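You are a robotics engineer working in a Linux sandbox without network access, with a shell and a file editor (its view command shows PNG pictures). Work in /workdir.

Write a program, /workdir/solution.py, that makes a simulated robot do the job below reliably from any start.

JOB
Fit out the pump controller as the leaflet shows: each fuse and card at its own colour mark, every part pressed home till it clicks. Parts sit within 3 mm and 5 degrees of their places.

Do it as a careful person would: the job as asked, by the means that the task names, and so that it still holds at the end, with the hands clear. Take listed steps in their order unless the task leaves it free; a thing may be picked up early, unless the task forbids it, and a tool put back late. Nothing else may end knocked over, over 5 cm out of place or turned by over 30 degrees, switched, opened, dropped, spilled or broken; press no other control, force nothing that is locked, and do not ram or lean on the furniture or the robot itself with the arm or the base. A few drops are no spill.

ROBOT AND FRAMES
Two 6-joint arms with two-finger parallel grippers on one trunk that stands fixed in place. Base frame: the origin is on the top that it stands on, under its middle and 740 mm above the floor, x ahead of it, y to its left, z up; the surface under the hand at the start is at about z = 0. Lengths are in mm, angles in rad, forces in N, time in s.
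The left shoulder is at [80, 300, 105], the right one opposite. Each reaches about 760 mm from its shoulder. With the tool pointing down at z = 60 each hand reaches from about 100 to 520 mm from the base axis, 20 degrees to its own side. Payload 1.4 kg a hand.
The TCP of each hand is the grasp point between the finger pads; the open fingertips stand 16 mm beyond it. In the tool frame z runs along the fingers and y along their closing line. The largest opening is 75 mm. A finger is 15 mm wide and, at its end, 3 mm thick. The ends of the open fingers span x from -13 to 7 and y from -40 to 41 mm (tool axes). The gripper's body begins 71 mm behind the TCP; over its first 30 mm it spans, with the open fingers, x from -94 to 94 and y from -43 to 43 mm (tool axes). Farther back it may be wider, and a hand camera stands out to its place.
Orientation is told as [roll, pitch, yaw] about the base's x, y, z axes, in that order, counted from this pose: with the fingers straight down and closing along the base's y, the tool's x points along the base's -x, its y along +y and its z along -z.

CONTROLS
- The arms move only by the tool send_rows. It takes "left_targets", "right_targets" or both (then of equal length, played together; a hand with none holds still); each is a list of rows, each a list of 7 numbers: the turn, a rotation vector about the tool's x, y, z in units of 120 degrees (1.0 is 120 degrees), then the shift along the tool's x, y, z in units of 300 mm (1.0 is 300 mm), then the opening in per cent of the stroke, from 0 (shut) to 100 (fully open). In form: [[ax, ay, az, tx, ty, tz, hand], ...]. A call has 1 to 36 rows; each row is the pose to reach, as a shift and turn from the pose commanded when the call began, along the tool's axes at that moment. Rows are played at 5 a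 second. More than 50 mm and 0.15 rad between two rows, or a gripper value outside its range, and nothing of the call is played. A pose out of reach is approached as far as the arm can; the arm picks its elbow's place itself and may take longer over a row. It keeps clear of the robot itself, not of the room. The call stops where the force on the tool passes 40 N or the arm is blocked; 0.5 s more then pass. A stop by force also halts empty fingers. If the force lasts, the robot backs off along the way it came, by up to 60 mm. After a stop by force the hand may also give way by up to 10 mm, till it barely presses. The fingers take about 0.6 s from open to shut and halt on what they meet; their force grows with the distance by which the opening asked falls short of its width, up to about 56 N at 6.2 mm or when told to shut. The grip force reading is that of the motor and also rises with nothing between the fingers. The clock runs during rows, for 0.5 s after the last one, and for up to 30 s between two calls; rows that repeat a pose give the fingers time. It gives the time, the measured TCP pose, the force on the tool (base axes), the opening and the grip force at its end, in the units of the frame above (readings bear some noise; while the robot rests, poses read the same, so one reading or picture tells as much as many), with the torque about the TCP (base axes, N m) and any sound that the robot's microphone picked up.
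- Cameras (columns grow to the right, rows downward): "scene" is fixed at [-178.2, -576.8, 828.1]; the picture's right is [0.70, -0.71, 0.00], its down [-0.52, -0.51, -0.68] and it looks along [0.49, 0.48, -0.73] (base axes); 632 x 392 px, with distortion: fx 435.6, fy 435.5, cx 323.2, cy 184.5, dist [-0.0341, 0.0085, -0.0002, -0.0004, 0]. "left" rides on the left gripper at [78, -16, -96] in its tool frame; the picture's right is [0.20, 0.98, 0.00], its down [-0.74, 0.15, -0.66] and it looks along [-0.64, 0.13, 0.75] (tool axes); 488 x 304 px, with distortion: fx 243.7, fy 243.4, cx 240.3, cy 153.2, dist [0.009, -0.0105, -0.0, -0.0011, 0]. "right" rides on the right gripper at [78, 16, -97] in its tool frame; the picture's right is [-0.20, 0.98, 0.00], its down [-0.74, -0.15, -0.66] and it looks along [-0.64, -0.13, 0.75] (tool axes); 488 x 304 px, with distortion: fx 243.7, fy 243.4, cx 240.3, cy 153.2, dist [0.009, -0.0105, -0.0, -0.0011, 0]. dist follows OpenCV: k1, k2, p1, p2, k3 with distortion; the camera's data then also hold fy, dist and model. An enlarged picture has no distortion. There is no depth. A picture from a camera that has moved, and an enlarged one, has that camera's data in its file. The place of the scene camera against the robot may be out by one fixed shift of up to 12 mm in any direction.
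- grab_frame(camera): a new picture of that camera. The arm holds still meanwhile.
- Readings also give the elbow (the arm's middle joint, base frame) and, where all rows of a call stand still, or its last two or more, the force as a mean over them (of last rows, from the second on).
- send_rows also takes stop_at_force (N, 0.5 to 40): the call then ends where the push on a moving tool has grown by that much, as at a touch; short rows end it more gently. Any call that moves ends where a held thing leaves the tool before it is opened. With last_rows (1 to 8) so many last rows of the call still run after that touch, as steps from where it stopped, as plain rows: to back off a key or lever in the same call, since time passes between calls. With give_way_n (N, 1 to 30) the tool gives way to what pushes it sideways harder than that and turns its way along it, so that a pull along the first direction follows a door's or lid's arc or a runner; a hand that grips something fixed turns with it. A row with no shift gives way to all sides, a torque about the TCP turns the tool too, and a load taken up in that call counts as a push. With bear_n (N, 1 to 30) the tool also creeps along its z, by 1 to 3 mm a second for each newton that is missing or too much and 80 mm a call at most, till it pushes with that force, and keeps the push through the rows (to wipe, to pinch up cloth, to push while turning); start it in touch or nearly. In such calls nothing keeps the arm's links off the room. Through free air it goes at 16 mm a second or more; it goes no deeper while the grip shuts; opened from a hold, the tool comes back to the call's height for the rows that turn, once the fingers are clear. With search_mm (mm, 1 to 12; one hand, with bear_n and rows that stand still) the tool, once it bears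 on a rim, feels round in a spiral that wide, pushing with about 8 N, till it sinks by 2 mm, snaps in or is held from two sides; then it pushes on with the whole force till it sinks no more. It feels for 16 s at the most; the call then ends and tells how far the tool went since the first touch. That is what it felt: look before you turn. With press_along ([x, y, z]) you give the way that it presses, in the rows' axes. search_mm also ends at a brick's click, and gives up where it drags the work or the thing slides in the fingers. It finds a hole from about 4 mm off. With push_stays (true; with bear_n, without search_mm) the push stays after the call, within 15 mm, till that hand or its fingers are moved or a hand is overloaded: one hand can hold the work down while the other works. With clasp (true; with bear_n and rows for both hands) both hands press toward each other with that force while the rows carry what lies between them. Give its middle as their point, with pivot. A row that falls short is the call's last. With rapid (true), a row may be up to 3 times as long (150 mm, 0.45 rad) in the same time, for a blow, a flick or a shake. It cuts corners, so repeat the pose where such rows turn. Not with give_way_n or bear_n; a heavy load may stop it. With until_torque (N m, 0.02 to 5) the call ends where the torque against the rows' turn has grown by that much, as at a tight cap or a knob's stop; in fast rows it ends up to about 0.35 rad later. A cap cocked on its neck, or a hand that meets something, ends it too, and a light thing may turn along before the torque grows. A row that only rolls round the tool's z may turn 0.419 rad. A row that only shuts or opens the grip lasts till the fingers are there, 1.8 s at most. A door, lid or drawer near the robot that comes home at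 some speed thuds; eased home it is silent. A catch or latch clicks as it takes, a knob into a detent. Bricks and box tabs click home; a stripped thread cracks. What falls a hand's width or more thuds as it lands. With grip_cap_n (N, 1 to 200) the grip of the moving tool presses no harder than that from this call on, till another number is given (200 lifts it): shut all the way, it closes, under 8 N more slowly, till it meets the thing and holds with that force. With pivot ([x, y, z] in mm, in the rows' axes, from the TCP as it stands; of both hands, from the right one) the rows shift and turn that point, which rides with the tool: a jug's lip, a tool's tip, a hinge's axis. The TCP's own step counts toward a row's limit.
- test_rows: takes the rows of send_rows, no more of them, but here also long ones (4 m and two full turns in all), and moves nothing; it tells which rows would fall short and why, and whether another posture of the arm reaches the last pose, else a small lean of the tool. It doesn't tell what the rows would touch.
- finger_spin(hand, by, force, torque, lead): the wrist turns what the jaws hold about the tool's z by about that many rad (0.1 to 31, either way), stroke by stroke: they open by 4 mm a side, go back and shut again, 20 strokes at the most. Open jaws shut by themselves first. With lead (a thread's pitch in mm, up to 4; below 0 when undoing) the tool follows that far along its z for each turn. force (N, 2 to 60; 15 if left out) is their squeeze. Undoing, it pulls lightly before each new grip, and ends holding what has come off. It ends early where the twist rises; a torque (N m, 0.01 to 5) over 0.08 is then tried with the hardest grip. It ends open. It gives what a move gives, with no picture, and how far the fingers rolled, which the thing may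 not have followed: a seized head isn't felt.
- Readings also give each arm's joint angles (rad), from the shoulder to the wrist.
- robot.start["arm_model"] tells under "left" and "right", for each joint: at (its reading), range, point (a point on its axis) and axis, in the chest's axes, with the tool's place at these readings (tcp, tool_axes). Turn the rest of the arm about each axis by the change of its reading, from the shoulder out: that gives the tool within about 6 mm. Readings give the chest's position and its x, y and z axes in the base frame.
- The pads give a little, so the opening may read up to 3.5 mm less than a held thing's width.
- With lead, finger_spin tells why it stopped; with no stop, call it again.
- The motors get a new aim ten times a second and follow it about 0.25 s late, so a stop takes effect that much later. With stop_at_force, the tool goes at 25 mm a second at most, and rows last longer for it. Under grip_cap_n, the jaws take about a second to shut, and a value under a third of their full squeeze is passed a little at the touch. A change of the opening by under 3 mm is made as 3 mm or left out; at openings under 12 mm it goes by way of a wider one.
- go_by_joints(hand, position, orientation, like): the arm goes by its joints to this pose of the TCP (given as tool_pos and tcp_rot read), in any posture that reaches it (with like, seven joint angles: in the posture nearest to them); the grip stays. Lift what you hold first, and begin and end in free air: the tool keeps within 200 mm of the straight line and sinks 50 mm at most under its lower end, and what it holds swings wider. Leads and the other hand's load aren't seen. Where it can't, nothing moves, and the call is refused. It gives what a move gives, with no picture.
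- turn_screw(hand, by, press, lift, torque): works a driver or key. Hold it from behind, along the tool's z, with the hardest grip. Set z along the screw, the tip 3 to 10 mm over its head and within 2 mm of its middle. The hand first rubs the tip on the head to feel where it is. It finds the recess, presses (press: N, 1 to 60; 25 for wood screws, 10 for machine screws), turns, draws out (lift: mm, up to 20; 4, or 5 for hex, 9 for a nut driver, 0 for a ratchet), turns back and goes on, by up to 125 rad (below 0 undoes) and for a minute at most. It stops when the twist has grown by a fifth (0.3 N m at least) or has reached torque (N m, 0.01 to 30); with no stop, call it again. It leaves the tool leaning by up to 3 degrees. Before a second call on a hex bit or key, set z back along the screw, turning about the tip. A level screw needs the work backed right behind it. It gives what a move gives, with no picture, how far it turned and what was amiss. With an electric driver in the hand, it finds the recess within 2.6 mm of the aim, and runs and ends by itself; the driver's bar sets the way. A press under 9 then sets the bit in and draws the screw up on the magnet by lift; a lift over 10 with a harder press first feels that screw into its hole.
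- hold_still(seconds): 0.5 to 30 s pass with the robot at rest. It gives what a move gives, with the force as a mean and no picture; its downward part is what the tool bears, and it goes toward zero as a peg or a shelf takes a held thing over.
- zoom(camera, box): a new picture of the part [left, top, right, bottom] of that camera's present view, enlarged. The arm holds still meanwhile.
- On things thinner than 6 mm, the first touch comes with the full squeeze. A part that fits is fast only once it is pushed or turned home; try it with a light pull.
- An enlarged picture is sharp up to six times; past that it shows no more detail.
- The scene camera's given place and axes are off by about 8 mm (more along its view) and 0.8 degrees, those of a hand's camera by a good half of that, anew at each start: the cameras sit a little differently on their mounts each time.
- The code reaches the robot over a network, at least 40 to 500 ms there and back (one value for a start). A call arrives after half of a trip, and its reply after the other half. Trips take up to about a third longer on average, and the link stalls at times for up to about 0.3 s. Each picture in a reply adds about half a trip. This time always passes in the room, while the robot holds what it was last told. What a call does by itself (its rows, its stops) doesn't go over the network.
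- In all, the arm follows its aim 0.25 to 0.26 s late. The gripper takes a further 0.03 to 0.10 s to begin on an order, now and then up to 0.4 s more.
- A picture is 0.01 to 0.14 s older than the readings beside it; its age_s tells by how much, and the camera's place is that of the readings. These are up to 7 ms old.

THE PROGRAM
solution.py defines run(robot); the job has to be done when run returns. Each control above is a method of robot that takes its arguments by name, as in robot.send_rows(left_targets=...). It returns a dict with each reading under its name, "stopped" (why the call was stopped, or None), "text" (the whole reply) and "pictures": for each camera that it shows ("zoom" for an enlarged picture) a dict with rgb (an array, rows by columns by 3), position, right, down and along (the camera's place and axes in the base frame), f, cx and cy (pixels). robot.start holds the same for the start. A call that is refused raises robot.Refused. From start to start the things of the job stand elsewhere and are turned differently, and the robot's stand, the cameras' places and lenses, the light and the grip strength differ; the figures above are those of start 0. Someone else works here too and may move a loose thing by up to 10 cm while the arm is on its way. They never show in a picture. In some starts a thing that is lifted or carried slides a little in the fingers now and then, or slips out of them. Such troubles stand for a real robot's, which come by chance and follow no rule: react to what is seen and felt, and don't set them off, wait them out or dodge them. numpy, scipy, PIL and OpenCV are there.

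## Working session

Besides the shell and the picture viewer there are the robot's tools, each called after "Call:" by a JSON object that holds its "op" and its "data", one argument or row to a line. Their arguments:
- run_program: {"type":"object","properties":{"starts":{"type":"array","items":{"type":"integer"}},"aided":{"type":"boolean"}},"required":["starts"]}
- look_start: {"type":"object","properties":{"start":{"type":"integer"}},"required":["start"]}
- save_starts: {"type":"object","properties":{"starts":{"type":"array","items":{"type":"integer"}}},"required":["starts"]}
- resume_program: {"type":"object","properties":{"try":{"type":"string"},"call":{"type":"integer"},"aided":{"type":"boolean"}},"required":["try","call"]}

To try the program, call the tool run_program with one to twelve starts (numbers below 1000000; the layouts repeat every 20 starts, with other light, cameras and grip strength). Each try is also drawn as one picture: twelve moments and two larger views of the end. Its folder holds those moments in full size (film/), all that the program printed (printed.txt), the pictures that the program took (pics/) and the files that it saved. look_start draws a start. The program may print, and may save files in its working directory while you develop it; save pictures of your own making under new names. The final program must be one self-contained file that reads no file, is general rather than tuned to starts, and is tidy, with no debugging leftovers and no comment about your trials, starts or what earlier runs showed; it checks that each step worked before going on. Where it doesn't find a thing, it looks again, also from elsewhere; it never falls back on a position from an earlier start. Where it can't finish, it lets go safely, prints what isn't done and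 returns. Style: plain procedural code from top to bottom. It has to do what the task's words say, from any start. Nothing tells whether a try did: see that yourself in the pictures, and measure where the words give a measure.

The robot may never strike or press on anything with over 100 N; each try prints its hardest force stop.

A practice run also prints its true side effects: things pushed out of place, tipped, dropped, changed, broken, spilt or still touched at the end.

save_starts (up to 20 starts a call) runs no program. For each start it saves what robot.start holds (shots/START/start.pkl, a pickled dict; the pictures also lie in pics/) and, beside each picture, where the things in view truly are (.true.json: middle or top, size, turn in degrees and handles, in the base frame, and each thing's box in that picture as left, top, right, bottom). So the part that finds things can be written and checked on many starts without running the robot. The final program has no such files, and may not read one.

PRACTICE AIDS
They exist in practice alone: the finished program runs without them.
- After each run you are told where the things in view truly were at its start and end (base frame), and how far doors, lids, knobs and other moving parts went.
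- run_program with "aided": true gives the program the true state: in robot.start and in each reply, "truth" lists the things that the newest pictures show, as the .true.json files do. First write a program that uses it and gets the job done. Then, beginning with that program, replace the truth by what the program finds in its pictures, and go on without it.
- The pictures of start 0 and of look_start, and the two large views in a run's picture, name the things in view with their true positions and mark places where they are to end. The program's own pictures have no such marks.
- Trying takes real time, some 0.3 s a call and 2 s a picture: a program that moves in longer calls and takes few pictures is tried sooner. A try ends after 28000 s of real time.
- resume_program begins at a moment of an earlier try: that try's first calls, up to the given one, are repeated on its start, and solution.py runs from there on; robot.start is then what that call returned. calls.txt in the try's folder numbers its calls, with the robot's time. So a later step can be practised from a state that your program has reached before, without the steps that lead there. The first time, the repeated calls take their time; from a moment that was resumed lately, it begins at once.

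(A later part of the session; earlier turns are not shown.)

```bash
cd /workdir; cat src/a_geom.py src/b_kit.py src/d_parts.py src/f_arm.py
```

```text
import functools
import itertools
import math

import cv2
import numpy as np
from scipy.spatial.transform import Rotation

EX, EY, EZ = np.eye(3)
DOWN = np.diag([-1.0, 1.0, -1.0])
DEG = np.pi / 180


# ---------------------------------------------------------------- rigid motions

def turn(vector):
    return cv2.Rodrigues(np.asarray(vector, float))[0]


def turn_vector(matrix):
    return Rotation.from_matrix(matrix[..., :3, :3]).as_rotvec()


def pose(rotation=np.eye(3), place=(0, 0, 0)):
    T = np.eye(4)
    T[:3, :3] = rotation
    T[:3, 3] = place
    return T


def shift(x, y=None, z=None):
    return pose(place=x if y is None else (x, y, z))


def inverse(T):
    out = np.zeros_like(T)
    out[..., :3, :3] = np.swapaxes(T[..., :3, :3], -1, -2)
    out[..., :3, 3] = -(out[..., :3, :3] @ T[..., :3, 3:])[..., 0]
    out[..., 3, 3] = 1
    return out


def apply(T, points):
    return points @ np.swapaxes(T[..., :3, :3], -1, -2) + (T[:3, 3] if T.ndim == 2 else T[..., None, :3, 3])


def about(point, vector):
    R = turn(vector)
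    return pose(R, point - R @ point)


def unit(v):
    return v / (np.linalg.norm(v, axis=-1, keepdims=True) + 1e-12)


def gap(A, B, point=np.zeros(3)):
    """Distance (mm) at a body point and angle (degrees) between two poses."""
    return np.linalg.norm(apply(A, point) - apply(B, point)), np.linalg.norm(turn_vector(inverse(A) @ B)) / DEG


def some(table, chosen):
    return {key: column[chosen] for key, column in table.items()}
# ---------------------------------------------------------------- the kit, as boxes
# The kit's frame has its origin on the bench under the backplane's middle; x points away from the robot.

COLOURS = {
    "table": (.58, .58, .58), "mat": (.41, .50, .57), "pcb": (.17, .27, .40), "pink": (.78, .58, .62),
    "black": (.19, .20, .21), "hole": (.08, .08, .08), "grey": (.48, .49, .51), "steel": (.62, .62, .62),
    "white": (.80, .80, .78), "green": (.26, .55, .26), "red": (.75, .18, .16), "yellow": (.78, .62, .15),
    "blue": (.16, .33, .66), "card": (.15, .38, .22), "gold": (.65, .50, .20), "purple": (.42, .14, .38),
    "orange": (.80, .42, .15), "maroon": (.32, .22, .23), "brass": (.50, .38, .12), "pit": (.12, .22, .12),
    "metal": (.62, .62, .62), "label": (.72, .72, .71), "print": (.40, .40, .41), "hidden": (.15, .15, .15)}
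ALBEDO = np.array(list(COLOURS.values()), np.float32)
TABLE, MAT, HIDDEN = 0, 1, len(COLOURS) - 1
FICKLE = np.isin(list(COLOURS), ("metal", "gold", "label", "print"))
BENCH = (-300, -660), (240, 600)
MAT_TOP, BOARD_TOP = 8.0, 21.3


def block(colour, x, y, long_x, long_y, bottom, top):
    return [(colour, (x - long_x / 2, y - long_y / 2, bottom), (x + long_x / 2, y + long_y / 2, top))]


def paint(colour, x, y, long_x, long_y, z):
    return block(colour, x, y, long_x, long_y, z, z + 0.03)


def frame(colour, x, y, long_x, long_y, wall, bottom, top, corner=0):
    rows = []
    for side in (-1, 1):
        rows += block(colour, x + side * (long_x - wall) / 2, y, wall, long_y - 2 * corner, bottom, top)
        rows += block(colour, x, y + side * (long_y - wall) / 2, long_x - 2 * corner, wall, bottom, top)
    return rows


HOLES = {
    "card": [(0, 8.5, 2.25, 30.65), (0, -17, 2.25, 13.65)],
    "converter": [(x, 11, 1.65, 1.65) for x in (-5, 5)] + [(x, -11, 1.65, 1.65) for x in (-8, 0, 8)],
    "relay": [(8.4, 0, 1.5, 7), (0, 8.4, 7, 1.5), (0, -8.4, 7, 1.5), (-7, 0, 7, 1.5)],
    "fuse": [(0, y, 1.5, 5.8) for y in (-4.6, 4.6)],
    "processor": [(x, (8.5 - i) * 2.54, 1.43, 1.43) for x, n in ((14, 16), (-14, 18)) for i in range(n)],
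    "wireless": [((i - 4.5) * 2.54, y, 1.43, 1.43) for y, n in ((9.5, 10), (-9.5, 8)) for i in range(n)],
    "cooler": [(0, y, 3.65, 3.65) for y in (-15.5, 15.5)]}
FUSE_COLOURS, CARD_COLOURS = ("red", "yellow", "blue", "green"), ("red", "white", "yellow")
CHANNELS = [-14 - 36 * i for i in range(4)]
# Sockets and holders: kind, middle of the top face, size.
SOCKETS = ([("wireless", (-50, 32, 30), (30, 25)), ("converter", (54, 30, 30), (25, 32)),
            ("processor", (-50, 98, 30), (33, 52))]
           + [("fuse", (2, y, 30), (11, 24)) for y in CHANNELS]
           + [("plug", (-50, y, 31.1), (10.9, 23.1)) for y in CHANNELS]
           + [("relay", (54, y, 34.1), (29.3, 29.3)) for y in CHANNELS]
           + [("card", (x, 98, 31.1), (9, 59.7)) for x in (66, 35, 4)])
HOLDERS = ([("converter", (116.5, 321.9, 17), (28.1, 35.1)), ("processor", (52.6, 321.9, 17), (36.1, 55.1)),
            ("cooler", (-9.3, 321.9, 15), (25.1, 41.1)), ("wireless", (-73.2, 321.9, 17), (33.1, 28.1))]
           + [("card", (x, 221.9, 17.9), (12.2, 63.2)) for x in (66.7, 0.8, -65.1)]
           + [(kind, (x, y, top), size) for y in (-191.8, -247.8, -303.8, -357.8) for kind, x, top, size in
              (("relay", 64.7, 20.9, (32.2, 32.2)), ("fuse", -5.2, 16.9, (14.1, 27.1)), ("plug", -67.1, 17.9, (13.8, 26.1)))])
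PRINTED_FRAMES = [(116.3, 321.8, 37.2, 49.2), (52.5, 321.8, 45.1, 69.4), (-9.4, 321.8, 35.3, 53.2), (-73.2, 321.8, 45.3, 41.2),
                  (0.6, 221.9, 161, 81.4), (64.5, -274.9, 47.2, 207.2), (-5.3, -274.9, 31.3, 207.2), (-68.2, -274.9, 33.2, 207.2)]


def socket_rows(kind, place, size, bottom, colour, hole_colour):
    x, y, top = place
    if kind == "plug":
        return frame(colour, x, y, *size, (size[0] - 7.03) / 2, bottom, top)
    rows = block(colour, x, y, *size, bottom, top)
    for dx, dy, long_x, long_y in HOLES[kind]:
        rows += paint(hole_colour, x + dx, y + dy, long_x, long_y, top)
    return rows


def kit_rows():
    rows = block("black", 44.4, 0, 327.6, 768, 0, 7.9) + paint("mat", 44.4, 0, 327.6, 768, 7.94)
    rows += frame("yellow", 44.4, 0, 321.2, 761, 1.8, MAT_TOP, MAT_TOP + 0.03, 5)
    for printed in PRINTED_FRAMES:
        rows += frame("white", *printed, 1.3, MAT_TOP, MAT_TOP + 0.03, 3)
    for a, b in itertools.product((-1, 1), repeat=2):
        rows += block("white", a * 96 - 0.2, b * 147.9, 4.6, 21, MAT_TOP, 12.4)
        rows += block("white", a * 87.85 - 0.2, b * 156.1, 21, 4.6, MAT_TOP, 12.4)
    for holder in HOLDERS:
        rows += socket_rows(*holder, MAT_TOP, "pink", "maroon")
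    rows += block("steel", -0.2, 0, 185.1, 305.3, MAT_TOP, 13.4) + block("pcb", -0.1, 0, 169.9, 290, 19.7, BOARD_TOP)
    for socket in SOCKETS:
        rows += socket_rows(*socket, BOARD_TOP, {"relay": "grey", "plug": "green"}.get(socket[0], "black"), "hole")
    for colour, y in zip(FUSE_COLOURS, CHANNELS):
        rows += paint(colour, -7.05, y, 4.2, 22.2, BOARD_TOP) + paint("black", -27.7, y, 4.5, 7.5, BOARD_TOP)
    for colour, x in zip(CARD_COLOURS, (66, 35, 4)):
        rows += paint(colour, x, 134.5, 9.3, 7.25, BOARD_TOP)
    return rows + paint("black", -11.7, 34, 7.1, 14.4, BOARD_TOP) + block("hidden", 4, 34, 8, 19, BOARD_TOP, 33)
# ---------------------------------------------------------------- the parts, as boxes
# A part's frame has its origin where it meets the top of its socket, and the kit's axes once it is fitted.

CHIP = 0, -1.6, 22, 38


def pins(kind, colour, length, top=0):
    return [block(colour, x, y, long_x - 0.65, long_y - 0.65, -length, top)[0] for x, y, long_x, long_y in HOLES[kind]]


def part_rows(kind, own):
    if kind == "fuse":
        return block(own, 0, 0, 4.3, 18.2, 0, 9.4) + block(own, 0, 0, 5.05, 19, 9.4, 11.9) + pins(kind, "metal", 7.1)
    if kind == "plug":
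        rows = block("green", 0, 0, 6.35, 18.8, -7.9, 0) + block("green", -1.9, 0, 13.9, 20.3, 0, 12.5) + block("green", -1.2, 0, 12.5, 20.3, 12.5, 15)
        for y in np.arange(-1.5, 2) * 5.08:
            rows += paint("pit", -1.1, y, 3.2, 3.2, 15) + block("pit", -8.86, y, 0.03, 3.4, 4.8, 8.2)
        return rows
    if kind == "relay":
        return (block("grey", 0, 0, 25.5, 25.5, 0, 3) + block("black", 0, 0, 25.3, 25.3, 3, 25.9) + pins(kind, "metal", 10.9)
                + paint("print", 0.5, 0, 19, 19, 25.9) + paint("orange", -11, 0, 1.9, 16.8, 25.9))
    if kind == "card":
        return block("card", 0, 0, 1.6, 64, 0, 26.9) + block(own, 0, 0, 10.9, 63.6, 26.9, 35.8) + pins(kind, "gold", 7.8)
    if kind == "converter":
        return (block("metal", 0, 0, 24.8, 31.8, 0.4, 12) + block("label", 0, 0, 22.9, 29.9, 12, 12.9)
                + paint("blue", 0, 12.9, 21, 2.8, 12.9) + pins(kind, "gold", 7, 0.4))
    if kind == "wireless":
        return block("purple", 0, 0, 34, 25, 2, 3.7) + block("metal", -3.05, 0, 19.8, 14.8, 3.7, 8.9) + pins(kind, "gold", 7, 4.7)
    if kind == "processor":
        rows = block("card", 0, 0, 34, 55.8, 2, 3.7) + block("black", *CHIP, 3.7, 10.9) + block("metal", 0, 24.2, 7.2, 7.7, 3.7, 6.2)
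        for _, y, long_x, long_y in HOLES["cooler"]:
            rows += paint("hole", 0, CHIP[1] + y, long_x, long_y, 10.9)
        return rows + paint("metal", *CHIP[:2], 17.2, 17.2, 10.9) + pins(kind, "gold", 7, 4.7)
    fins = [block("brass", 0, y, 21.9, 1.55, 2.85, 14.8)[0] for y in np.linspace(-18.25, 18.25, 9)]
    return block("brass", 0, 0, 21.9, 38, 0, 2.85) + fins + pins(kind, "black", 6)


def skin(model, step):
    """Points all over a model's boxes."""
    points = []
    for low, high in zip(model["lo"][model["hard"]], model["hi"][model["hard"]]):
        ticks = [np.linspace(a, b, int(np.ceil((b - a) / step)) + 1) if b - a > 1.3 else [(a + b) / 2] for a, b in zip(low, high)]
        grid = np.stack(np.meshgrid(*ticks), -1).reshape(-1, 3)
        points.append(grid[(np.minimum(grid - low, high - grid) < 0.7).any(1)])
    return np.concatenate(points)


def part_model(name):
    """Twins are the turns that leave a part as it is; mistakes are those that a picture may confuse with it."""
    kind = name.split()[-1]
    model = solid(part_rows(kind, name.split()[0]))
    middle, half = model["middle"], pose(turn(np.pi * EZ))
    mistakes = {"relay": [pose(turn(k * np.pi / 2 * EZ)) for k in (1, 2, 3)], "fuse": [about(middle, np.pi * EY)],
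                "cooler": [about(middle, np.pi * EY)], "plug": [about(middle, np.pi * axis) for axis in (EX, EZ)]}
    return dict(model, kind=kind, skin=skin(model, 5), twins=[np.eye(4), half][:1 + (kind in ("fuse", "cooler"))],
                mistakes=mistakes.get(kind, [about(middle, np.pi * EZ)]))


ORDER = (["wireless", "converter", "processor", "cooler"] + [colour + " fuse" for colour in FUSE_COLOURS]
         + ["plug"] * 4 + ["relay"] * 4 + [colour + " card" for colour in CARD_COLOURS])
MODELS = {name: part_model(name) for name in ORDER}
KIT = solid(kit_rows())
GROUND = {key: KIT[key][KIT["hard"]] for key in ("lo", "hi")}


def seats(name):
    """Where a part may be fitted; the cooler goes on the processor."""
    kind = MODELS[name]["kind"]
    if kind == "cooler":
        return [seats("processor")[0] @ shift(0, CHIP[1], 10.9)]
    places = [shift(top) for each, top, _ in SOCKETS if each == kind]
    marks = {"fuse": FUSE_COLOURS, "card": CARD_COLOURS}.get(kind)
    return [places[marks.index(name.split()[0])]] if marks else places
# ---------------------------------------------------------------- the arm's kinematics
# Joint angles here: bearing, shoulder, elbow and wrist pitch, wrist swing and roll; all zero for an arm stretched ahead.

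SIDES = {"left": 1, "right": -1}
SHOULDER_OUT, SHOULDER_UP, UPPER_ARM, FOREARM, WRIST = 20.0, 105.0, 264.0, 252.2, 74.1
WRIST_IN_TOOL = np.array([-44.0, 0, -166.2])
TIP = np.array([0, 0, 16.0])


def spun(axis, angle):
    R = np.zeros(np.shape(angle) + (3, 3))
    a, b = (axis + 1) % 3, (axis + 2) % 3
    R[..., axis, axis] = 1
    R[..., a, a] = R[..., b, b] = np.cos(angle)
    R[..., b, a], R[..., a, b] = np.sin(angle), -np.sin(angle)
    return R


def linkage(q):
    """Points on the joints, their axes and the tool's pose, from the arm's foot. Takes one posture or many."""
    q = np.moveaxis(q, -1, 0)
    plane = spun(2, q[0])
    upper, fore, link = (plane @ spun(1, pitch) for pitch in np.cumsum(q[1:4], 0))
    shoulder = plane @ (SHOULDER_OUT, 0, SHOULDER_UP)
    elbow = shoulder + UPPER_ARM * upper[..., 0]
    wrist = elbow + FOREARM * fore[..., 0]
    centre = wrist + WRIST * link[..., 0]
    T = np.zeros(q.shape[1:] + (4, 4))
    T[..., :3, :3] = link @ spun(1, np.pi / 2) @ spun(0, q[4]) @ spun(2, q[5])
    T[..., :3, 3], T[..., 3, 3] = centre - T[..., :3, :3] @ WRIST_IN_TOOL, 1
    axes = plane[..., 2], plane[..., 1], plane[..., 1], plane[..., 1], -link[..., 2], T[..., :3, 2]
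    return np.stack([shoulder * EZ, shoulder, elbow, wrist, centre, centre], -2), np.stack(axes, -2), T


def forward(q):
    return linkage(q)[2]


def backward(T):
    """The joint angles for tool poses, elbow up; out of reach, the elbow comes out straight."""
    centre = T[..., :3, 3] + T[..., :3, :3] @ WRIST_IN_TOOL
    bearing = np.arctan2(centre[..., 1], centre[..., 0])
    R = spun(2, -bearing) @ T[..., :3, :3]
    pitch = np.arctan2(-R[..., 2, 2], R[..., 0, 2])
    pitch += 2 * np.pi * (pitch < -2)
    R = spun(1, -pitch - np.pi / 2) @ R
    out = np.hypot(centre[..., 0], centre[..., 1]) - WRIST * np.cos(pitch) - SHOULDER_OUT
    up = centre[..., 2] + WRIST * np.sin(pitch) - SHOULDER_UP
    elbow = np.arccos(np.clip((out ** 2 + up ** 2 - UPPER_ARM ** 2 - FOREARM ** 2) / (2 * UPPER_ARM * FOREARM), -1, 1))
    shoulder = -np.arctan2(up, out) - np.arctan2(FOREARM * np.sin(elbow), UPPER_ARM + FOREARM * np.cos(elbow))
    shoulder -= 2 * np.pi * (shoulder > 1)
    swing, roll = np.arctan2(-R[..., 1, 2], R[..., 2, 2]), np.arctan2(-R[..., 0, 1], R[..., 0, 0])
    return np.stack([bearing, shoulder, elbow, pitch - shoulder - elbow, swing, roll], -1)


def gravity_torques(q):
    """The torques (N m) that the weights of the wrist and the hand put on the joints."""
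    points, axes, T = linkage(q)
    masses = (((points[..., 1, :] + points[..., 2, :]) / 2, 1.0, 2), ((points[..., 2, :] + points[..., 3, :]) / 2, 0.8, 3),
              (points[..., 4, :], 0.75, 4), (T[..., :3, :] @ (-40, 0, -85, 1), 0.7, 6))
    return sum((np.cross(place[..., None, :] - points, -9.81e-3 * mass * EZ) * axes).sum(-1) * (np.arange(6) < moved_by)
               for place, mass, moved_by in masses)


# ---------------------------------------------------------------- what the readings really mean
# A Kalman filter per arm learns, from its camera's pictures: the foot's place (0:6), joint offsets (6:12), sag under
# the arm's weight (12:18), the camera's mount (18:24) and what is left over near the present posture (24:30).

FIRST_DOUBT = np.r_[np.array([0.6, 0.6, 1.5]) * DEG, 20, 20, 4, np.array([0.7, 0.7, 0.7, 2.5, 2.5, 2.5]) * DEG,
                    np.array([0.001, 0.05, 0.05, 0.6, 0.4, 0.001]) * DEG, [0.5 * DEG] * 3, [5] * 3, [0.18 * DEG] * 3, [0.6] * 3]
LEFT_OVER = slice(24, 30)
PLAY = np.r_[0, 0, 0.01 * DEG, 0.06, 0.06, 0, np.array([0.08, 0, 0, 0, 0.04, 0.04]) * DEG, np.zeros(18)]
KIT_SLIP = np.r_[0, 0, 0.2 * DEG, 1.5, 1.5, np.zeros(25)]


def read_pose(reply, name):
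    return pose(Rotation.from_euler("xyz", reply[name + "_tcp_rot"]).as_matrix() @ DOWN, reply[name + "_tool_pos"])


def camera_pose(picture):
    axes = Rotation.from_matrix(np.array([picture["right"], picture["down"], picture["along"]]).T).as_matrix()
    return pose(axes, picture["position"])


def new_arm(name, start, stand):
    foot = shift(60, 300 * SIDES[name], 0)
    arm = dict(name=name, foot=foot, stand=stand, base=stand @ foot, state=np.zeros(30), doubt=np.diag(FIRST_DOUBT ** 2),
               mount=inverse(read_pose(start, name)) @ camera_pose(start["pictures"][name]),
               opening=FULL_OPENING, part=None, hues=[], fixes=0, misses=0)
    take_reading(arm, start)
    arm["fixed_at"] = arm["q"]
    return arm


def take_reading(arm, reply):
    arm.update(q=backward(inverse(arm["foot"]) @ read_pose(reply, arm["name"])), width=reply[arm["name"] + "_width"])


def nearness(arm, q):
    return np.exp(-0.5 * np.sum((q - arm["fixed_at"]) ** 2, -1) / 0.45 ** 2)


def base_pose(arm, state):
    return arm["base"] @ pose(turn(state[:3]), state[3:6])


def tool_pose(arm, q=None, state=None):
    q, state = arm["q"] if q is None else q, arm["state"] if state is None else state
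    T = base_pose(arm, state) @ forward(q + state[6:12] + state[12:18] * gravity_torques(q))
    return nudge(T, state[LEFT_OVER] * nearness(arm, q), TIP) if q.ndim == 1 else T


def mount_pose(arm, state=None):
    return nudge(np.eye(4), (arm["state"] if state is None else state)[18:24], TIP) @ arm["mount"]


def posture(arm, T):
    """The joint readings at which the tool truly has these poses."""
    state = arm["state"]
    true = backward(inverse(base_pose(arm, state)) @ T)
    q = true - state[6:12] - state[12:18] * gravity_torques(true - state[6:12])
    return q + true - backward(inverse(base_pose(arm, state)) @ tool_pose(arm, q)) if q.ndim == 1 else q


def forget(arm):
    """Let the local remainder fade with the way that the arm has gone; the kit may have crept and the joints have play."""
    keep = np.ones(30)
    keep[LEFT_OVER] = 0.985 * nearness(arm, arm["q"])
    arm["state"], arm["fixed_at"] = arm["state"] * keep, arm["q"]
    arm["doubt"] = arm["doubt"] * np.outer(keep, keep) + np.diag((1 - keep ** 2) * FIRST_DOUBT ** 2 + PLAY ** 2)


def sensitivity(arm, seen, pivot):
    """A pose that depends on the filter's state, and how it moves with that state."""
    T = seen(arm["state"])
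    moves = inverse(T) @ np.array([seen(arm["state"] + step) for step in np.diag(FIRST_DOUBT * 1e-3)])
    return T, np.c_[turn_vector(moves), moves[:, :3] @ np.r_[pivot, 1] - pivot].T / (FIRST_DOUBT * 1e-3)


def learn(arm, seen, pivot, fit):
    """Take in a pose that was fitted with the filter's own forecast as its prior."""
    for last in (False, False, True):
        T, H = sensitivity(arm, seen, pivot)
        prior = np.linalg.inv(H @ arm["doubt"] @ H.T)
        gain = arm["doubt"] @ H.T @ prior
        arm["state"] = arm["state"] + gain @ departure(T, fit["T"], pivot)
        if last:
            arm["doubt"] = arm["doubt"] - gain @ (np.linalg.inv(prior) - np.linalg.inv(prior + fit["info"])) @ gain.T
```

```bash
cd /workdir; cat src/g_space.py src/j_grasp.py
```

```text
# ---------------------------------------------------------------- the hand's shape

FINGER_DEPTH = np.array([-16, -14.5, -8, 0, 8, 16, 25, 34, 43, 51, 60])
FINGER_BACK = np.array([-3.9, -5.5, -11.4, -17.9, -25.1, -32.6, -41.9, -54, -68, -91.5, -94])
FINGER_THICK = np.array([1.7, 2.95, 3.83, 5.13, 6.1, 8.14, 11.7, 15.2, 19, 21, 23])
HAND_BOXES = np.array([((-94, -43, -81), (9, 43, -59)), ((-91, -28, -140), (-16, 28, -81)), ((-16, -30, -125), (98, 30, -88))], float)
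FULL_OPENING = 75.0


def finger_section(z):
    """Back edge, front edge and thickness of a finger at a height along the tool."""
    return np.interp(-z, FINGER_DEPTH, FINGER_BACK), 7 + (16 - z) / 25, np.interp(-z, FINGER_DEPTH, FINGER_THICK)


def signed(*excess):
    return np.sqrt(sum(np.maximum(e, 0) ** 2 for e in excess)) + np.minimum(functools.reduce(np.maximum, excess), 0)


def box_gap(points, low, high):
    return signed(*np.moveaxis(np.maximum(low - points, points - high), -1, 0))


def finger_gap(points, shut, wide):
    """Distance from points in the tool's frame to the room that the fingers sweep between two openings."""
    x, y, z = points[..., 0], np.abs(points[..., 1]), points[..., 2]
    back, front, thick = finger_section(z)
    return signed(np.maximum(z - 16, -60 - z), np.maximum((back - x) * 0.75, x - front), np.maximum(shut / 2 - y, y - wide / 2 - thick))


def hand_gap(points, shut, wide):
    return functools.reduce(np.minimum, [box_gap(points, *box) for box in HAND_BOXES], finger_gap(points, shut, wide))


def hand_skin():
    """Points on the shut hand, and the way that each goes as it opens."""
    points = []
    for z, count in ((16, 4), (12, 3), (7, 3), (1, 4), (-7, 3), (-16, 4), (-28, 4), (-40, 4), (-51, 4)):
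        back, front, thick = finger_section(z)
        points += [(x, side * y, z, side) for x in np.linspace(back, front, count) for y in (0, thick) for side in (-1, 1)]
    for (low, high), counts in zip(HAND_BOXES, ((4, 3, 2), (2, 2, 2), (3, 2, 2))):
        points += [point + (0,) for point in itertools.product(*map(np.linspace, low, high, counts))]
    points = np.array(points, np.float32)
    return points[:, :3], points[:, 3:] * EY.astype(np.float32)


HAND_SKIN, HAND_SPREAD = hand_skin()


def hand_points(width):
    return HAND_SKIN + HAND_SPREAD * np.asarray(width, np.float32)[..., None, None] / 2


@functools.lru_cache(None)
def hand_mask(width, margin):
    """The hand as boxes that hide what lies behind them."""
    rows = [("hidden", HAND_BOXES[0, 0] - margin, HAND_BOXES[0, 1] + margin)]
    heights = 16, 14, 11, 8, 4, 0, -4, -8, -12, -16, -21, -26, -31, -36, -42, -48, -60
    for top, bottom in zip(heights, heights[1:]):
        back, front, thick = finger_section(bottom)
        inner = width / 2 - min(margin, 0.2 + margin / 2)
        rows += [("hidden", (back - margin, inner, bottom), (front + margin, width / 2 + thick + margin, top + margin)),
                 ("hidden", (back - margin, -width / 2 - thick - margin, bottom), (front + margin, -inner, top + margin))]
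    return solid(rows)


# ---------------------------------------------------------------- room to move

LOWEST = np.array([-2.0, -3.05, 0.2, -1.28, -1.4, -2.04])
HIGHEST = np.array([2.0, 0.3, 2.75, 1.765, 1.4, 2.04])
BALL_RADII = np.array([52, 45, 40, 40, 52, 46, 40, 40, 40, 46, 46, 36, 38, 32, 26, 28, 28, 28, 28, 30, 20])
HAND_BALLS = np.array([(-44, 0, -125), (-50, 0, -95), (80, 0, -107), (25, 0, -105), (-72, 22, -65), (-72, -22, -65),
                       (-12, 22, -65), (-12, -22, -65), (-22, 0, -28), (-4, 0, 0)], float)
SHELF = np.array([(10, 425, 335), (430, 1100, 520)], float)
TRAVEL_HEIGHT = 76.0


def joint_room(q):
    return np.minimum(q - LOWEST, HIGHEST - q).min(-1)


def balls(arm, q):
    """The middles of balls that cover the arm, from its foot to its fingertips."""
    points, axes, T = linkage(q + arm["state"][6:12])
    foot, shoulder, elbow, wrist, centre = np.moveaxis(points, -2, 0)[:5]
    along = unit(wrist - elbow)
    corner = elbow + 14 * along + 58 * np.cross(along, axes[..., 2, :])
    links = [foot * 0.45, shoulder] + [shoulder + (elbow - shoulder) * share for share in (0.33, 0.66, 1)]
    links += [corner + (wrist - corner) * share for share in (0, 0.25, 0.5, 0.75, 1)] + [centre - 22 * axes[..., 4, :]]
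    return apply(base_pose(arm, arm["state"]), np.concatenate([np.stack(links, -2), apply(T, HAND_BALLS)], -2))


def room_gap(arm, q):
    """How far the arm stays from the walls, the shelf, the leaflet, the camera's stand and the bench."""
    middles = balls(arm, q)
    x, y, z = np.moveaxis(middles, -1, 0)
    leaflet = signed((222 + 0.41 * z - x) * 0.925, np.abs(y) - 235, z - 300)
    gaps = functools.reduce(np.minimum, [415 - x, y + 695, leaflet, box_gap(middles, *SHELF)]) - BALL_RADII
    stand = apply(arm["stand"], np.linspace((-10, 20, 20), (-169, 18, 569), 7))
    pole = np.linalg.norm(middles[..., None, :] - stand, axis=-1).min(-1) - 50 - BALL_RADII
    return functools.reduce(np.minimum, [gaps.min(-1), pole.min(-1), (z - BALL_RADII)[..., 4:12].min(-1) - 50])


def own_gap(arm, q):
    """How far the hand stays from its own arm's foot and upper arm."""
    middles = balls(arm, q)
    gaps = np.linalg.norm(middles[..., 11:, None, :] - middles[..., None, :4, :], axis=-1) - BALL_RADII[11:, None] - BALL_RADII[:4]
    return gaps.min((-1, -2))


def arms_gap(arm, q, other, other_q):
    """How far two arms stay apart beyond what the robot insists on; their fingers may meet."""
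    gaps = np.linalg.norm(balls(arm, q)[..., None, :] - balls(other, other_q)[..., None, :, :], axis=-1) - BALL_RADII[:, None] - BALL_RADII
    gaps[..., 12:, 12:] += 12
    gaps[..., 19:, 12:] = gaps[..., 12:, 19:] = 1e3
    return gaps.min((-1, -2)) - 22


def load_points(arm):
    """Points on the hand and on what it holds, in the tool's frame."""
    points = hand_points(max(arm["width"], arm["opening"]))
    return points if arm["part"] is None else np.r_[points, apply(arm["in_hand"], arm["part"]["model"]["skin"])]


def path_gap(arm, other, path):
    """For each posture: the least distance to the room and to the other arm, less what is wanted there."""
    T, other_T = tool_pose(arm, path), tool_pose(other)
    gaps = np.minimum(np.minimum(room_gap(arm, path), own_gap(arm, path)) - 6, arms_gap(arm, path, other, other["q"]) - 8)
    for i in np.flatnonzero(np.linalg.norm(T[:, :3, 3] - other_T[:3, 3], axis=1) < 330):
        between = inverse(other_T) @ T[i]
        gaps[i] = min(gaps[i], hand_gap(apply(between, load_points(arm)), 0, other["width"]).min() - 8,
                      hand_gap(apply(inverse(between), load_points(other)), 0, arm["width"]).min() - 8)
    return gaps


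def lowest_point(arm, T):
    return (T[..., 2, :3] @ load_points(arm).T).min(-1) + T[..., 2, 3]


def spread(corners, step=0.06):
    """Postures along straight lines between the given ones."""
    legs = [np.linspace(a, b, int(np.abs(b - a).max() / step) + 2)[1:] for a, b in zip(corners, corners[1:])]
    return np.concatenate([corners[:1]] + legs)


def raised(arm, q):
    """A posture above the given one, high enough to travel; far out, the tool has to lean and draw in for that."""
    T = tool_pose(arm, q)
    if lowest_point(arm, T) >= TRAVEL_HEIGHT:
        return q
    out = unit((T[:3, 3] - arm["base"][:3, 3]) * (1, 1, 0))
    for lean, inward in itertools.product(range(0, 50, 6), (0, 25)):
        high = shift(-inward * out) @ about(apply(T, TIP), lean * DEG * np.cross(out, EZ)) @ T
        above = posture(arm, shift(0, 0, TRAVEL_HEIGHT + 3 - lowest_point(arm, high)) @ high)
        if joint_room(above) > 0:
            break
    return np.clip(above, LOWEST, HIGHEST)


def tucked(bearing, roll=0.0):
    return np.array([bearing, -2.0, 1.85, 1.38, 0, roll])


def route(arm, other, goal):
    """A free way to a posture, or None."""
    first, last = raised(arm, arm["q"]), raised(arm, goal)
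    middle, up = (first + last) / 2, np.array([0, -0.2, -0.05, 0, 0, 0])
    detours = [[], [middle + up * 0.5], [middle + up * 1.2], [tucked(middle[0], middle[5])], [last + up], [first + up],
               [tucked(first[0], first[5]), tucked(last[0], last[5])]]
    chance = np.random.default_rng(0)
    detours += [[end + chance.normal(0, scatter, 6) * (1, 0.6, 0.6, 1, 1, 1) for end in ends]
                for scatter in np.linspace(0.15, 0.6, 40) for ends in ((middle,), (first, last))]
    allowed = min(0, path_gap(arm, other, np.array([arm["q"], first, last, goal])).min() - 1)
    if path_gap(arm, other, np.array([last, goal])).min() < -6:
        return None
    for detour in detours:
        if all(joint_room(via) > 0 for via in detour):
            path = spread([first] + detour + [last])
            if lowest_point(arm, tool_pose(arm, path)).min() > TRAVEL_HEIGHT - 4 and path_gap(arm, other, path).min() > allowed:
                return spread([arm["q"], first] + detour + [last, goal], 0.02)
    return None
# ---------------------------------------------------------------- ways to hold a part
# A grasp is the tool's pose in the part's frame, with the width between the pads and a measure of how firm it is.

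def section(model, axis):
    """Points across a part, where it begins and ends there along an axis, whether those faces may be gripped, and their spacing."""
    step = max(0.8, model["size"].max() / 45)
    lo, hi = model["lo"][model["hard"]], model["hi"][model["hard"]]
    sturdy = (lo[:, 2] >= 0) | (model["kind"] == "plug")
    counts = np.where(np.arange(3) == axis, 1, np.round(model["size"] / step)).astype(int)
    ticks = [middle + ((np.arange(n) + 0.5) / n - 0.5) * size for middle, size, n in zip(model["middle"], model["size"], counts)]
    points = np.stack(np.meshgrid(*ticks), -1).reshape(-1, 3) * (np.arange(3) != axis)
    swell = np.maximum(step - (hi - lo), 0) / 2
    inside = np.delete((points[:, None] > lo - swell) & (points[:, None] < hi + swell), axis, 2).all(2)
    begin, end = np.where(inside, lo[:, axis], 1e3), np.where(inside, hi[:, axis], -1e3)
    keep = inside.any(1)
    return points[keep], begin.min(1)[keep], end.max(1)[keep], (sturdy[begin.argmin(1)] & sturdy[end.argmax(1)])[keep], step


def pad_contacts(model, cut, axes, places):
    """For a tool that is turned one way, at several places: the width that it shuts to, where it touches and how firmly."""
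    points, begin, end, sturdy, step = cut
    flat = (points @ axes)[:, ::2]
    dx, dz = flat[:, 0] - places[:, :1], flat[:, 1] - places[:, 2:]
    back, front, _ = finger_section(dz)
    inside = np.minimum(np.minimum((dx - back) * 0.75, front - dx), 16 - dz)
    low = np.where(inside > -1.0, begin, 1e3).min(1)
    high = np.where(inside > -1.0, end, -1e3).max(1)
    touch = (inside > 0.6) & (dz > -3) & sturdy & (begin < low[:, None] + 0.45) & (end > high[:, None] - 0.45)
    share = touch / np.maximum(touch.sum(1, keepdims=True), 1)
    contact = share @ points + np.abs(axes[:, 1]) * ((low + high) / 2)[:, None]
    scatter = np.einsum("nk,ki,kj->nij", share, flat, flat, optimize=True) - (share @ flat)[:, None] * (share @ flat)[..., None]
    narrow = np.sqrt(12 * np.maximum(np.linalg.eigvalsh(scatter)[:, 0], 0) + step ** 2)
    lever = np.linalg.norm(contact - model["middle"], axis=1) / np.linalg.norm(model["size"])
    firm = (np.minimum(touch.sum(1) * step ** 2 / 70, 1) * np.minimum(narrow / 4.5, 1)) ** 0.5 * (1 - 0.4 * lever)
    return dict(width=high - low, contact=contact, firm=firm)


@functools.lru_cache(None)
def grasps(kind):
    model, found = next(model for model in MODELS.values() if model["kind"] == kind), []
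    for axis in range(3):
        cut = section(model, axis)
        for sign, angle in itertools.product((-1, 1), range(0, 360, 15)):
            closing = np.eye(3)[axis] * sign
            ahead = turn(closing * angle * DEG) @ np.eye(3)[axis - 1]
            axes = np.array([np.cross(closing, ahead), closing, ahead]).T
            x, _, z = (cut[0] @ axes).T
            sideways = np.linspace(x.min() - 1, x.max() + 1, 9) - 1
            depths = z.min() - 16 + np.arange(2.8, min(np.ptp(z) + 5, 25), 0.6 if np.ptp(z) < 8 else 1.4)
            places = np.array(list(itertools.product(sideways, [0], depths)))
            table = pad_contacts(model, cut, axes, places)
            table["T"] = np.array([pose(axes, place) for place in places @ axes.T + table["contact"] * np.abs(closing)])
            found.append(some(table, table["firm"] > 0.25))
    return {key: np.concatenate([table[key] for table in found]).astype(np.float32) for key in found[0]}


def held_grasp(arm):
    """The grasp that an arm has on its part, as a table of one."""
    model, T = arm["part"]["model"], inverse(arm["in_hand"])
    axis = np.abs(T[:3, 1]).argmax()
    closing = np.eye(3)[axis] * np.sign(T[axis, 1])
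    axes = turn(np.cross(T[:3, 1], closing)) @ T[:3, :3]
    table = pad_contacts(model, section(model, axis), axes, T[None, :3, 3] @ axes)
    return dict(table, T=T[None], width=np.array([arm["width"] + 0.8]))


RELIEF_SPAN = 130
HAND_DISTANCE = np.linalg.norm(HAND_SKIN * (1, 0, 1) - TIP, axis=1)


def relief(things, place):
    """The heights round a place on a 1 mm grid, in layers that are widened by 0, 1, 2 ... mm."""
    far, side = 20000.0, 2 * RELIEF_SPAN + 1
    camera = pose(DOWN, (place[0], place[1], far))
    x, y = np.mgrid[-RELIEF_SPAN:RELIEF_SPAN + 1, -RELIEF_SPAN:RELIEF_SPAN + 1].reshape(2, -1)
    hits = [cast(dict(f=far, c=np.zeros(2)), placed(things, camera), chunk) for chunk in np.array_split(np.c_[-x, y] * 1.0, 12)]
    layers = [np.maximum(far - np.concatenate([hit["depth"] for hit in hits]), 0).reshape(side, side).astype(np.float32)]
    for radius in range(22):
        layers.append(cv2.dilate(layers[-1], cv2.getStructuringElement((cv2.MORPH_RECT, cv2.MORPH_CROSS)[radius % 3 > 0], (3, 3))))
    return dict(layers=np.array(layers), corner=np.asarray(place[:2]) - RELIEF_SPAN)


def elbow_room(heights, tools, shut, wide):
    """For tool poses: by how many mm (up to 5) the hand may stray sideways as it comes in and shuts; -1 if it collides."""
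    room = np.full(len(tools), 5)
    extra = np.clip((HAND_DISTANCE - 15) * 0.17, 0, 17).astype(int)
    lift = 0.2 + 0.07 * np.maximum(HAND_DISTANCE - 8, 0)
    for width, back in ((wide, 0), (shut, 0), ((shut + wide) / 2, 0), (wide, 9), (wide, 22)):
        live = np.flatnonzero(room >= 0)
        points = apply(tools[live], hand_points(width[live]) - back * EZ)
        i, j = np.moveaxis(np.clip(points[..., :2] - heights["corner"] + 0.5, 0, 2 * RELIEF_SPAN).astype(int), -1, 0)
        above = points[..., 2] - lift
        free = sum((above > heights["layers"][extra + radius, i, j]).all(1).astype(int) for radius in range(6))
        room[live] = np.minimum(room[live], free - 1)
    return room
```

```bash
cd /workdir; cat src/l_plan.py src/z_main.py
```

```text
# ---------------------------------------------------------------- planning
# A plan is a chain of grasps by alternate arms: the first takes the part up, the last presses it home.

STAND_OFF, OPEN_BY, LET_GO_BY = 30.0, 9.0, 5.0
ROOM_COST = np.array([2.5, 1.1, 0.5, 0.2, 0.05, 0, np.inf])
FOOT = solid(block("hidden", 0, 0, 80, 204, 0, 10) + block("hidden", 0, 0, 70, 70, 0, 50))


def holder_of(job, part):
    return next((arm for arm in job["arms"].values() if arm["part"] is part), None)


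def surroundings(job, part, place):
    feet = [(FOOT, job["stand"] @ arm["foot"]) for arm in job["arms"].values()]
    return relief([(KIT, np.eye(4)), (STAND_MASK, job["stand"])] + feet + other_parts(job, part), place)


def reach_costs(arm, tools, before):
    """How awkward it is for an arm to come to tool poses from others; infinite where it cannot."""
    q = posture(arm, tools)
    room, cost = joint_room(q), np.full(len(q), np.inf)
    room[room > 0.04] = np.minimum(room[room > 0.04], joint_room(posture(arm, before[room > 0.04])) + 0.03)
    ok = room > 0.04
    free, own = room_gap(arm, q[ok]) - 8, own_gap(arm, q[ok]) - 8
    cost[ok] = np.where((free > 0) & (own > 0), 0.04 / room[ok] + np.exp(-np.abs(free) / 8) + 4 * np.exp(-np.abs(own) / 14), np.inf)
    return cost


def grudge(part, hand, table, task):
    """The cost of grasps like those that have failed at a task before."""
    return sum(1.5 * (name == hand and failed_at == task) * (np.einsum("nij,ij->n", table["T"][:, :3, :3], T[:3, :3]) > 2.75)
               for failed_at, name, T in part["failures"])


def with_room(heights, table, tools, costs, open_by):
    """Add to the arms' costs what the lack of room round the hand is worth."""
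    ok = np.isfinite(np.min(list(costs.values()), 0))
    room = np.full(len(ok), -1)
    room[ok] = elbow_room(heights, tools[ok], table["width"][ok], table["width"][ok] + open_by)
    return {name: cost + ROOM_COST[room] for name, cost in costs.items()}, room


def pick_stages(job, part, table):
    """For each arm: the grasps with which it can take up a lying part, with their costs."""
    table = some(table, table["T"][:, :3, 2] @ part["T"][2, :3] < -0.62)
    tools = part["T"] @ table["T"]
    own = (np.arccos(np.clip(-tools[:, 2, 2], -1, 1)) / (40 * DEG)) ** 2 + 2.5 * (1 - table["firm"])
    costs = {name: own + reach_costs(arm, tools, tools @ shift(0, 0, -STAND_OFF)) + grudge(part, name, table, "pick")
             for name, arm in job["arms"].items()}
    costs, room = with_room(surroundings(job, part, apply(part["T"], part["model"]["middle"])), table, tools, costs, 6)
    return {name: some(dict(table, cost=cost, room=room), np.isfinite(cost)) for name, cost in costs.items()}


def seat_stages(job, part, seat, heights, table, margin):
    """For each arm: the grasps with which it can press a part home, with their costs and the seats that go with them."""
    table = some(table, table["T"][:, 2, 2] < -0.75)
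    aside = np.linalg.norm(np.cross(table["contact"] * (1, 1, 0), table["T"][:, :3, 1]), axis=1)
    own = (np.arccos(np.clip(-table["T"][:, 2, 2], -1, 1)) / (24 * DEG)) ** 2 + 3.5 * (1 - table["firm"]) + (aside / 5) ** 2
    own[table["firm"] < 0.25] = np.inf
    found, twins = [], seat @ np.array(part["model"]["twins"])
    for twin in twins:
        tools = twin @ table["T"]
        costs = {name: own + reach_costs(arm, tools, shift(0, 0, 25) @ tools) + grudge(part, name, table, "seat")
                 for name, arm in job["arms"].items()}
        found.append(with_room(heights, table, shift(0, 0, -margin) @ tools, costs, LET_GO_BY)[0])
    costs = {name: np.array([each[name] for each in found]) for name in SIDES}
    return {name: some(dict(table, cost=cost.min(0), seat=twins[cost.argmin(0)]), np.isfinite(cost.min(0))) for name, cost in costs.items()}


def meeting_costs(first, second, middle, barred):
    """For each pair of grasps: how awkward it is for two hands to hold a part with them at once."""
    relative = np.float32(inverse(second["T"])[None] @ first["T"][:, None])
    ok = (relative[..., 2, 2] < 0.6) & (relative[..., 2, 2] > -0.9)
    for R in barred:
        ok &= np.einsum("abij,ij->ab", relative[..., :3, :3], R) < 2.85
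    i, j = np.nonzero(ok)
    clear = np.full(len(i), 9.0)
    for near, far in ((0, 8), (8, 16), (16, 35), (35, 999)):
        chosen = (HAND_DISTANCE >= near) & (HAND_DISTANCE < far)
        for swapped in (False, True):
            widths = (first["width"][i, None], second["width"][j, None])[::-1 if swapped else 1]
            sweep = (widths[0] + OPEN_BY * (HAND_SKIN[chosen, 1] != 0))[..., None].astype(np.float32)
            points = apply(inverse(relative[i, j]) if swapped else relative[i, j], HAND_SKIN[chosen] + HAND_SPREAD[chosen] * sweep / 2)
            gaps = (hand_gap if far > 35 else finger_gap)(points, widths[1], widths[1] + OPEN_BY)
            clear = np.minimum(clear, (gaps - 0.06 * HAND_DISTANCE[chosen]).min(1))
            i, j, clear = i[clear > 0.8], j[clear > 0.8], clear[clear > 0.8]
    bodies = np.linalg.norm(apply(relative[i, j], HAND_BALLS[1:8])[:, :, None] - HAND_BALLS[1:8], axis=-1) - BALL_RADII[12:19, None] - BALL_RADII[12:19]
    clear = np.minimum(clear, (bodies.min((1, 2)) - 18) / 2)
    i, j, clear = i[clear > 0.8], j[clear > 0.8], clear[clear > 0.8]
    eyes = second["T"][j, :3] @ (78, 0, -96 - STAND_OFF, 1)
    sight = apply(inverse(first["T"][i]), middle + unit(eyes - middle)[:, None] * np.array([[12], [25], [50], [85]]))
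    hidden = hand_gap(sight, first["width"][i, None], first["width"][i, None]).min(1) < 2
    costs = np.full(ok.shape, np.inf)
    costs[i, j] = 1 + 3 * np.exp((0.8 - clear) / 1.3) + 0.8 * hidden + np.minimum(relative[i, j, 2, 2], 0) ** 2
    return costs


def meeting_place(job, holds, middle):
    """A pose of the part in the air at which two arms can hold it with their grasps, or None."""
    chance, best = job["chance"], None
    for count in (9000, 400):
        P = np.tile(np.eye(4), (count, 1, 1))
        if best is None:
            P[:, :3, :3] = Rotation.from_quat(chance.normal(size=(count, 4))).as_matrix()
            P[:, :3, 3] = apply(job["stand"], chance.uniform((160, -110, 95), (300, 110, 220), (count, 3)))
        else:
            P[1:, :3, :3] = Rotation.from_rotvec(chance.normal(0, 0.15, (count - 1, 3))).as_matrix()
            P[1:, :3, 3] = chance.normal(0, 18, (count - 1, 3))
            P = best @ P
        cost = P[:, 2, 3] / 90 + np.maximum(P[:, 0, 3] + 130, 0) / 80 + np.maximum(-170 - P[:, 0, 3], 0) / 20
        for arm, grasp in holds:
            tools = P @ shift(-middle) @ grasp["T"]
            cost = cost + 2 * reach_costs(arm, tools, tools @ shift(0, 0, -STAND_OFF - 25))
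            low = (tools[:, 2, :3] @ hand_points(grasp["width"] + OPEN_BY).T).min(1) + tools[:, 2, 3]
            keep = np.isfinite(cost) & (np.minimum(low, P[:, 2, 3] - 15) > TRAVEL_HEIGHT + 4)
            P, cost = P[keep], cost[keep]
        apart = arms_gap(*(item for arm, grasp in holds for item in (arm, posture(arm, P @ shift(-middle) @ grasp["T"]))))
        if not (apart > 8).any():
            return None
        best = P[np.where(apart > 8, cost + np.exp(-np.abs(apart - 8) / 8), np.inf).argmin()]
    return best @ shift(-middle)


def cheapest_chain(stages, picks, middle, barred):
    """The cheapest way through some of the grasps of each stage."""
    total, links = stages[0][1]["cost"][picks[0]], []
    for k in range(1, len(stages)):
        live = np.flatnonzero(np.isfinite(total))
        if len(live) == 0:
            return np.inf, None
        costs = meeting_costs(some(stages[k - 1][1], picks[k - 1][live]), some(stages[k][1], picks[k]), middle, barred[stages[k][0]])
        costs += total[live, None]
        links.append(live[costs.argmin(0)])
        total = costs.min(0) + stages[k][1]["cost"][picks[k]]
    chain = [total.argmin()]
    for link in links[::-1]:
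        chain.insert(0, link[chain[0]])
    return total.min(), [pick[i] for pick, i in zip(picks, chain)]


def find_chain(job, stages, middle, limit):
    """A cheap chain through the stages whose handovers the arms can reach, as its cost and steps; None if over the limit."""
    def drawn(table, count):
        return np.argsort(table["cost"] - 0.8 * job["chance"].gumbel(size=len(table["cost"])))[:count]

    barred = {name: [] for name in SIDES}
    for _ in range(5):
        picks = [drawn(table, 70 if k in (0, len(stages) - 1) else 700 // len(stages)) for k, (_, table) in enumerate(stages)]
        cost, chain = cheapest_chain(stages, picks, middle, barred)
        if not np.isfinite(cost):
            continue
        for k in list(range(len(stages)))[::-1] * 2:
            picks = [np.r_[i, drawn(table, 1200 if n == k else 2)] for n, (i, (_, table)) in enumerate(zip(chain, stages))]
            cost, chain = cheapest_chain(stages, picks, middle, barred)
        if cost > limit:
            return None
        steps = [dict(some(table, i), arm=job["arms"][name]) for (name, table), i in zip(stages, chain)]
        for giver, taker in zip(steps, steps[1:]):
            taker["meeting"] = meeting_place(job, [(giver["arm"], giver), (taker["arm"], taker)], middle)
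            if taker["meeting"] is None:
                barred[taker["arm"]["name"]].append((inverse(taker["T"]) @ giver["T"])[:3, :3])
                break
        else:
            return cost, steps
    return None


def make_plan(job, part, seat):
    """The cheapest chain of grasps from where a part lies or is held to its seat, or None."""
    model, holder = part["model"], holder_of(job, part)
    table, heights = grasps(model["kind"]), surroundings(job, part, seat[:3, 3])
    ends = seat_stages(job, part, seat, heights, table, 1.2)
    between = dict(table, cost=2.5 * (1 - table["firm"]))
    starts = {holder["name"]: dict(held_grasp(holder), cost=np.zeros(1))} if holder else pick_stages(job, part, table)
    best = np.inf, None
    for name, start in starts.items():
        direct = seat_stages(job, part, seat, heights, dict(start, first=start["cost"]), 0 if holder else 1.2)[name]
        if len(direct["cost"]) and (direct["cost"] + direct["first"]).min() < best[0]:
            i = (direct["cost"] + direct["first"]).argmin()
            best = direct["cost"][i] + direct["first"][i], [dict(some(direct, i), arm=job["arms"][name])]
    for handovers, (name, start) in itertools.product((1, 2, 3), starts.items()):
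        names = [name, other_arm(job, job["arms"][name])["name"]] * 2
        takers = zip(names[1:], [between] * (handovers - 1) + [ends[names[handovers]]])
        stages = [(name, start)] + [(taker, dict(each, cost=each["cost"] + grudge(part, taker, each, "take"))) for taker, each in takers]
        if all(len(table["cost"]) for _, table in stages) and sum(table["cost"].min() for _, table in stages) + 1.6 * handovers < best[0]:
            best = find_chain(job, stages, model["middle"], best[0]) or best
    note("plan", part["name"], best[0], *[(step["arm"]["name"], "xyz"[np.abs(step["T"][:3, 1]).argmax()], round(float(step["firm"]), 2), round(float(step["cost"]), 1)) for step in best[1] or []])
    return best[1]


def any_pick(job, part):
    """The easiest way to take a part up, wherever it may lead; None if there is none."""
    steps = [dict(some(table, table["cost"].argmin()), arm=job["arms"][name])
             for name, table in pick_stages(job, part, grasps(part["model"]["kind"])).items() if len(table["cost"])]
    return min(steps, key=lambda step: step["cost"], default=None)
# ---------------------------------------------------------------- the job

TRIES = 10


def free_seats(job, part):
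    taken = [other["T"][:3, 3] for other in job["parts"] if other["home"] and other["name"] == part["name"]]
    return [seat for seat in seats(part["name"]) if all(np.linalg.norm(seat[:3, 3] - place) > 5 for place in taken)]


def carry_home(job, part, seat):
    """Bring a held part to its seat, through as many hands as it takes. If that fails, it is laid down."""
    for _ in range(12):
        arm = holder_of(job, part)
        plan = arm and look_in_hand(job, arm, 1.5) and (make_plan(job, part, seat) or make_plan(job, part, seat))
        if not plan:
            break
        if len(plan) > 1:
            hand_over(job, part, plan[0], plan[1])
        elif insert(job, part, plan[0]):
            return
        else:
            blame(part, "seat", plan[0])
            park(job, other_arm(job, arm))
            break
    if holder_of(job, part):
        put_down(job, holder_of(job, part))


def try_part(job, part):
    """One try at fitting a part, from wherever it lies now."""
    part["tries"] += 1
    note("TRY", part["name"], part["tries"])
    if not holder_of(job, part) and not find_part(job, part):
        part["tries"] += 2
        return
    free = free_seats(job, part)
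    if not holder_of(job, part) and not any(stands_in(part, seat) for seat in free):
        plan = make_plan(job, part, free[0]) or make_plan(job, part, free[0])
        step = plan[0] if plan else any_pick(job, part)
        stuck = step is None or step["room"] < 1 and part["tries"] % 2 or part["tries"] % 5 == 0
        if stuck and shove(job, part) or not (step and pick(job, part, step)):
            return
    if holder_of(job, part):
        carry_home(job, part, free[0])
    for seat in free:
        if not part["home"] and not holder_of(job, part) and part["T"] is not None and stands_in(part, seat):
            press_top(job, part, seat)
    note("RESULT", part["name"], part["home"])


def fit_parts(job):
    """Go through the leaflet's steps. Within a step, what lies on top goes first and what gave trouble goes last."""
    def rank(part):
        return part["tries"], 0 if part["T"] is None else -apply(part["T"], part["model"]["middle"])[2]

    for kind in dict.fromkeys(MODELS[name]["kind"] for name in ORDER):
        if kind == "cooler" and not job["parts"][ORDER.index("processor")]["home"]:
            continue
        while waiting := [part for part in job["parts"] if part["model"]["kind"] == kind and not part["home"] and part["tries"] < TRIES]:
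            try_part(job, min(waiting, key=rank))


def run(robot):
    job = new_job(robot)
    if not calibrate(job):
        print("Not done: the controller was not found; nothing was touched.")
        return
    spots = bench_spots()
    spot_parts(job, sweep(job, spots[(np.abs(spots[:, :2]) > (70, 130)).any(1)], 2))
    fit_parts(job)
    for arm in job["arms"].values():
        if arm["part"] is not None:
            put_down(job, arm)
        park(job, arm)
    left = [part["name"] for part in job["parts"] if not part["home"]]
    print("Not fitted: " + ", ".join(left) if left else "All parts are fitted.")
```

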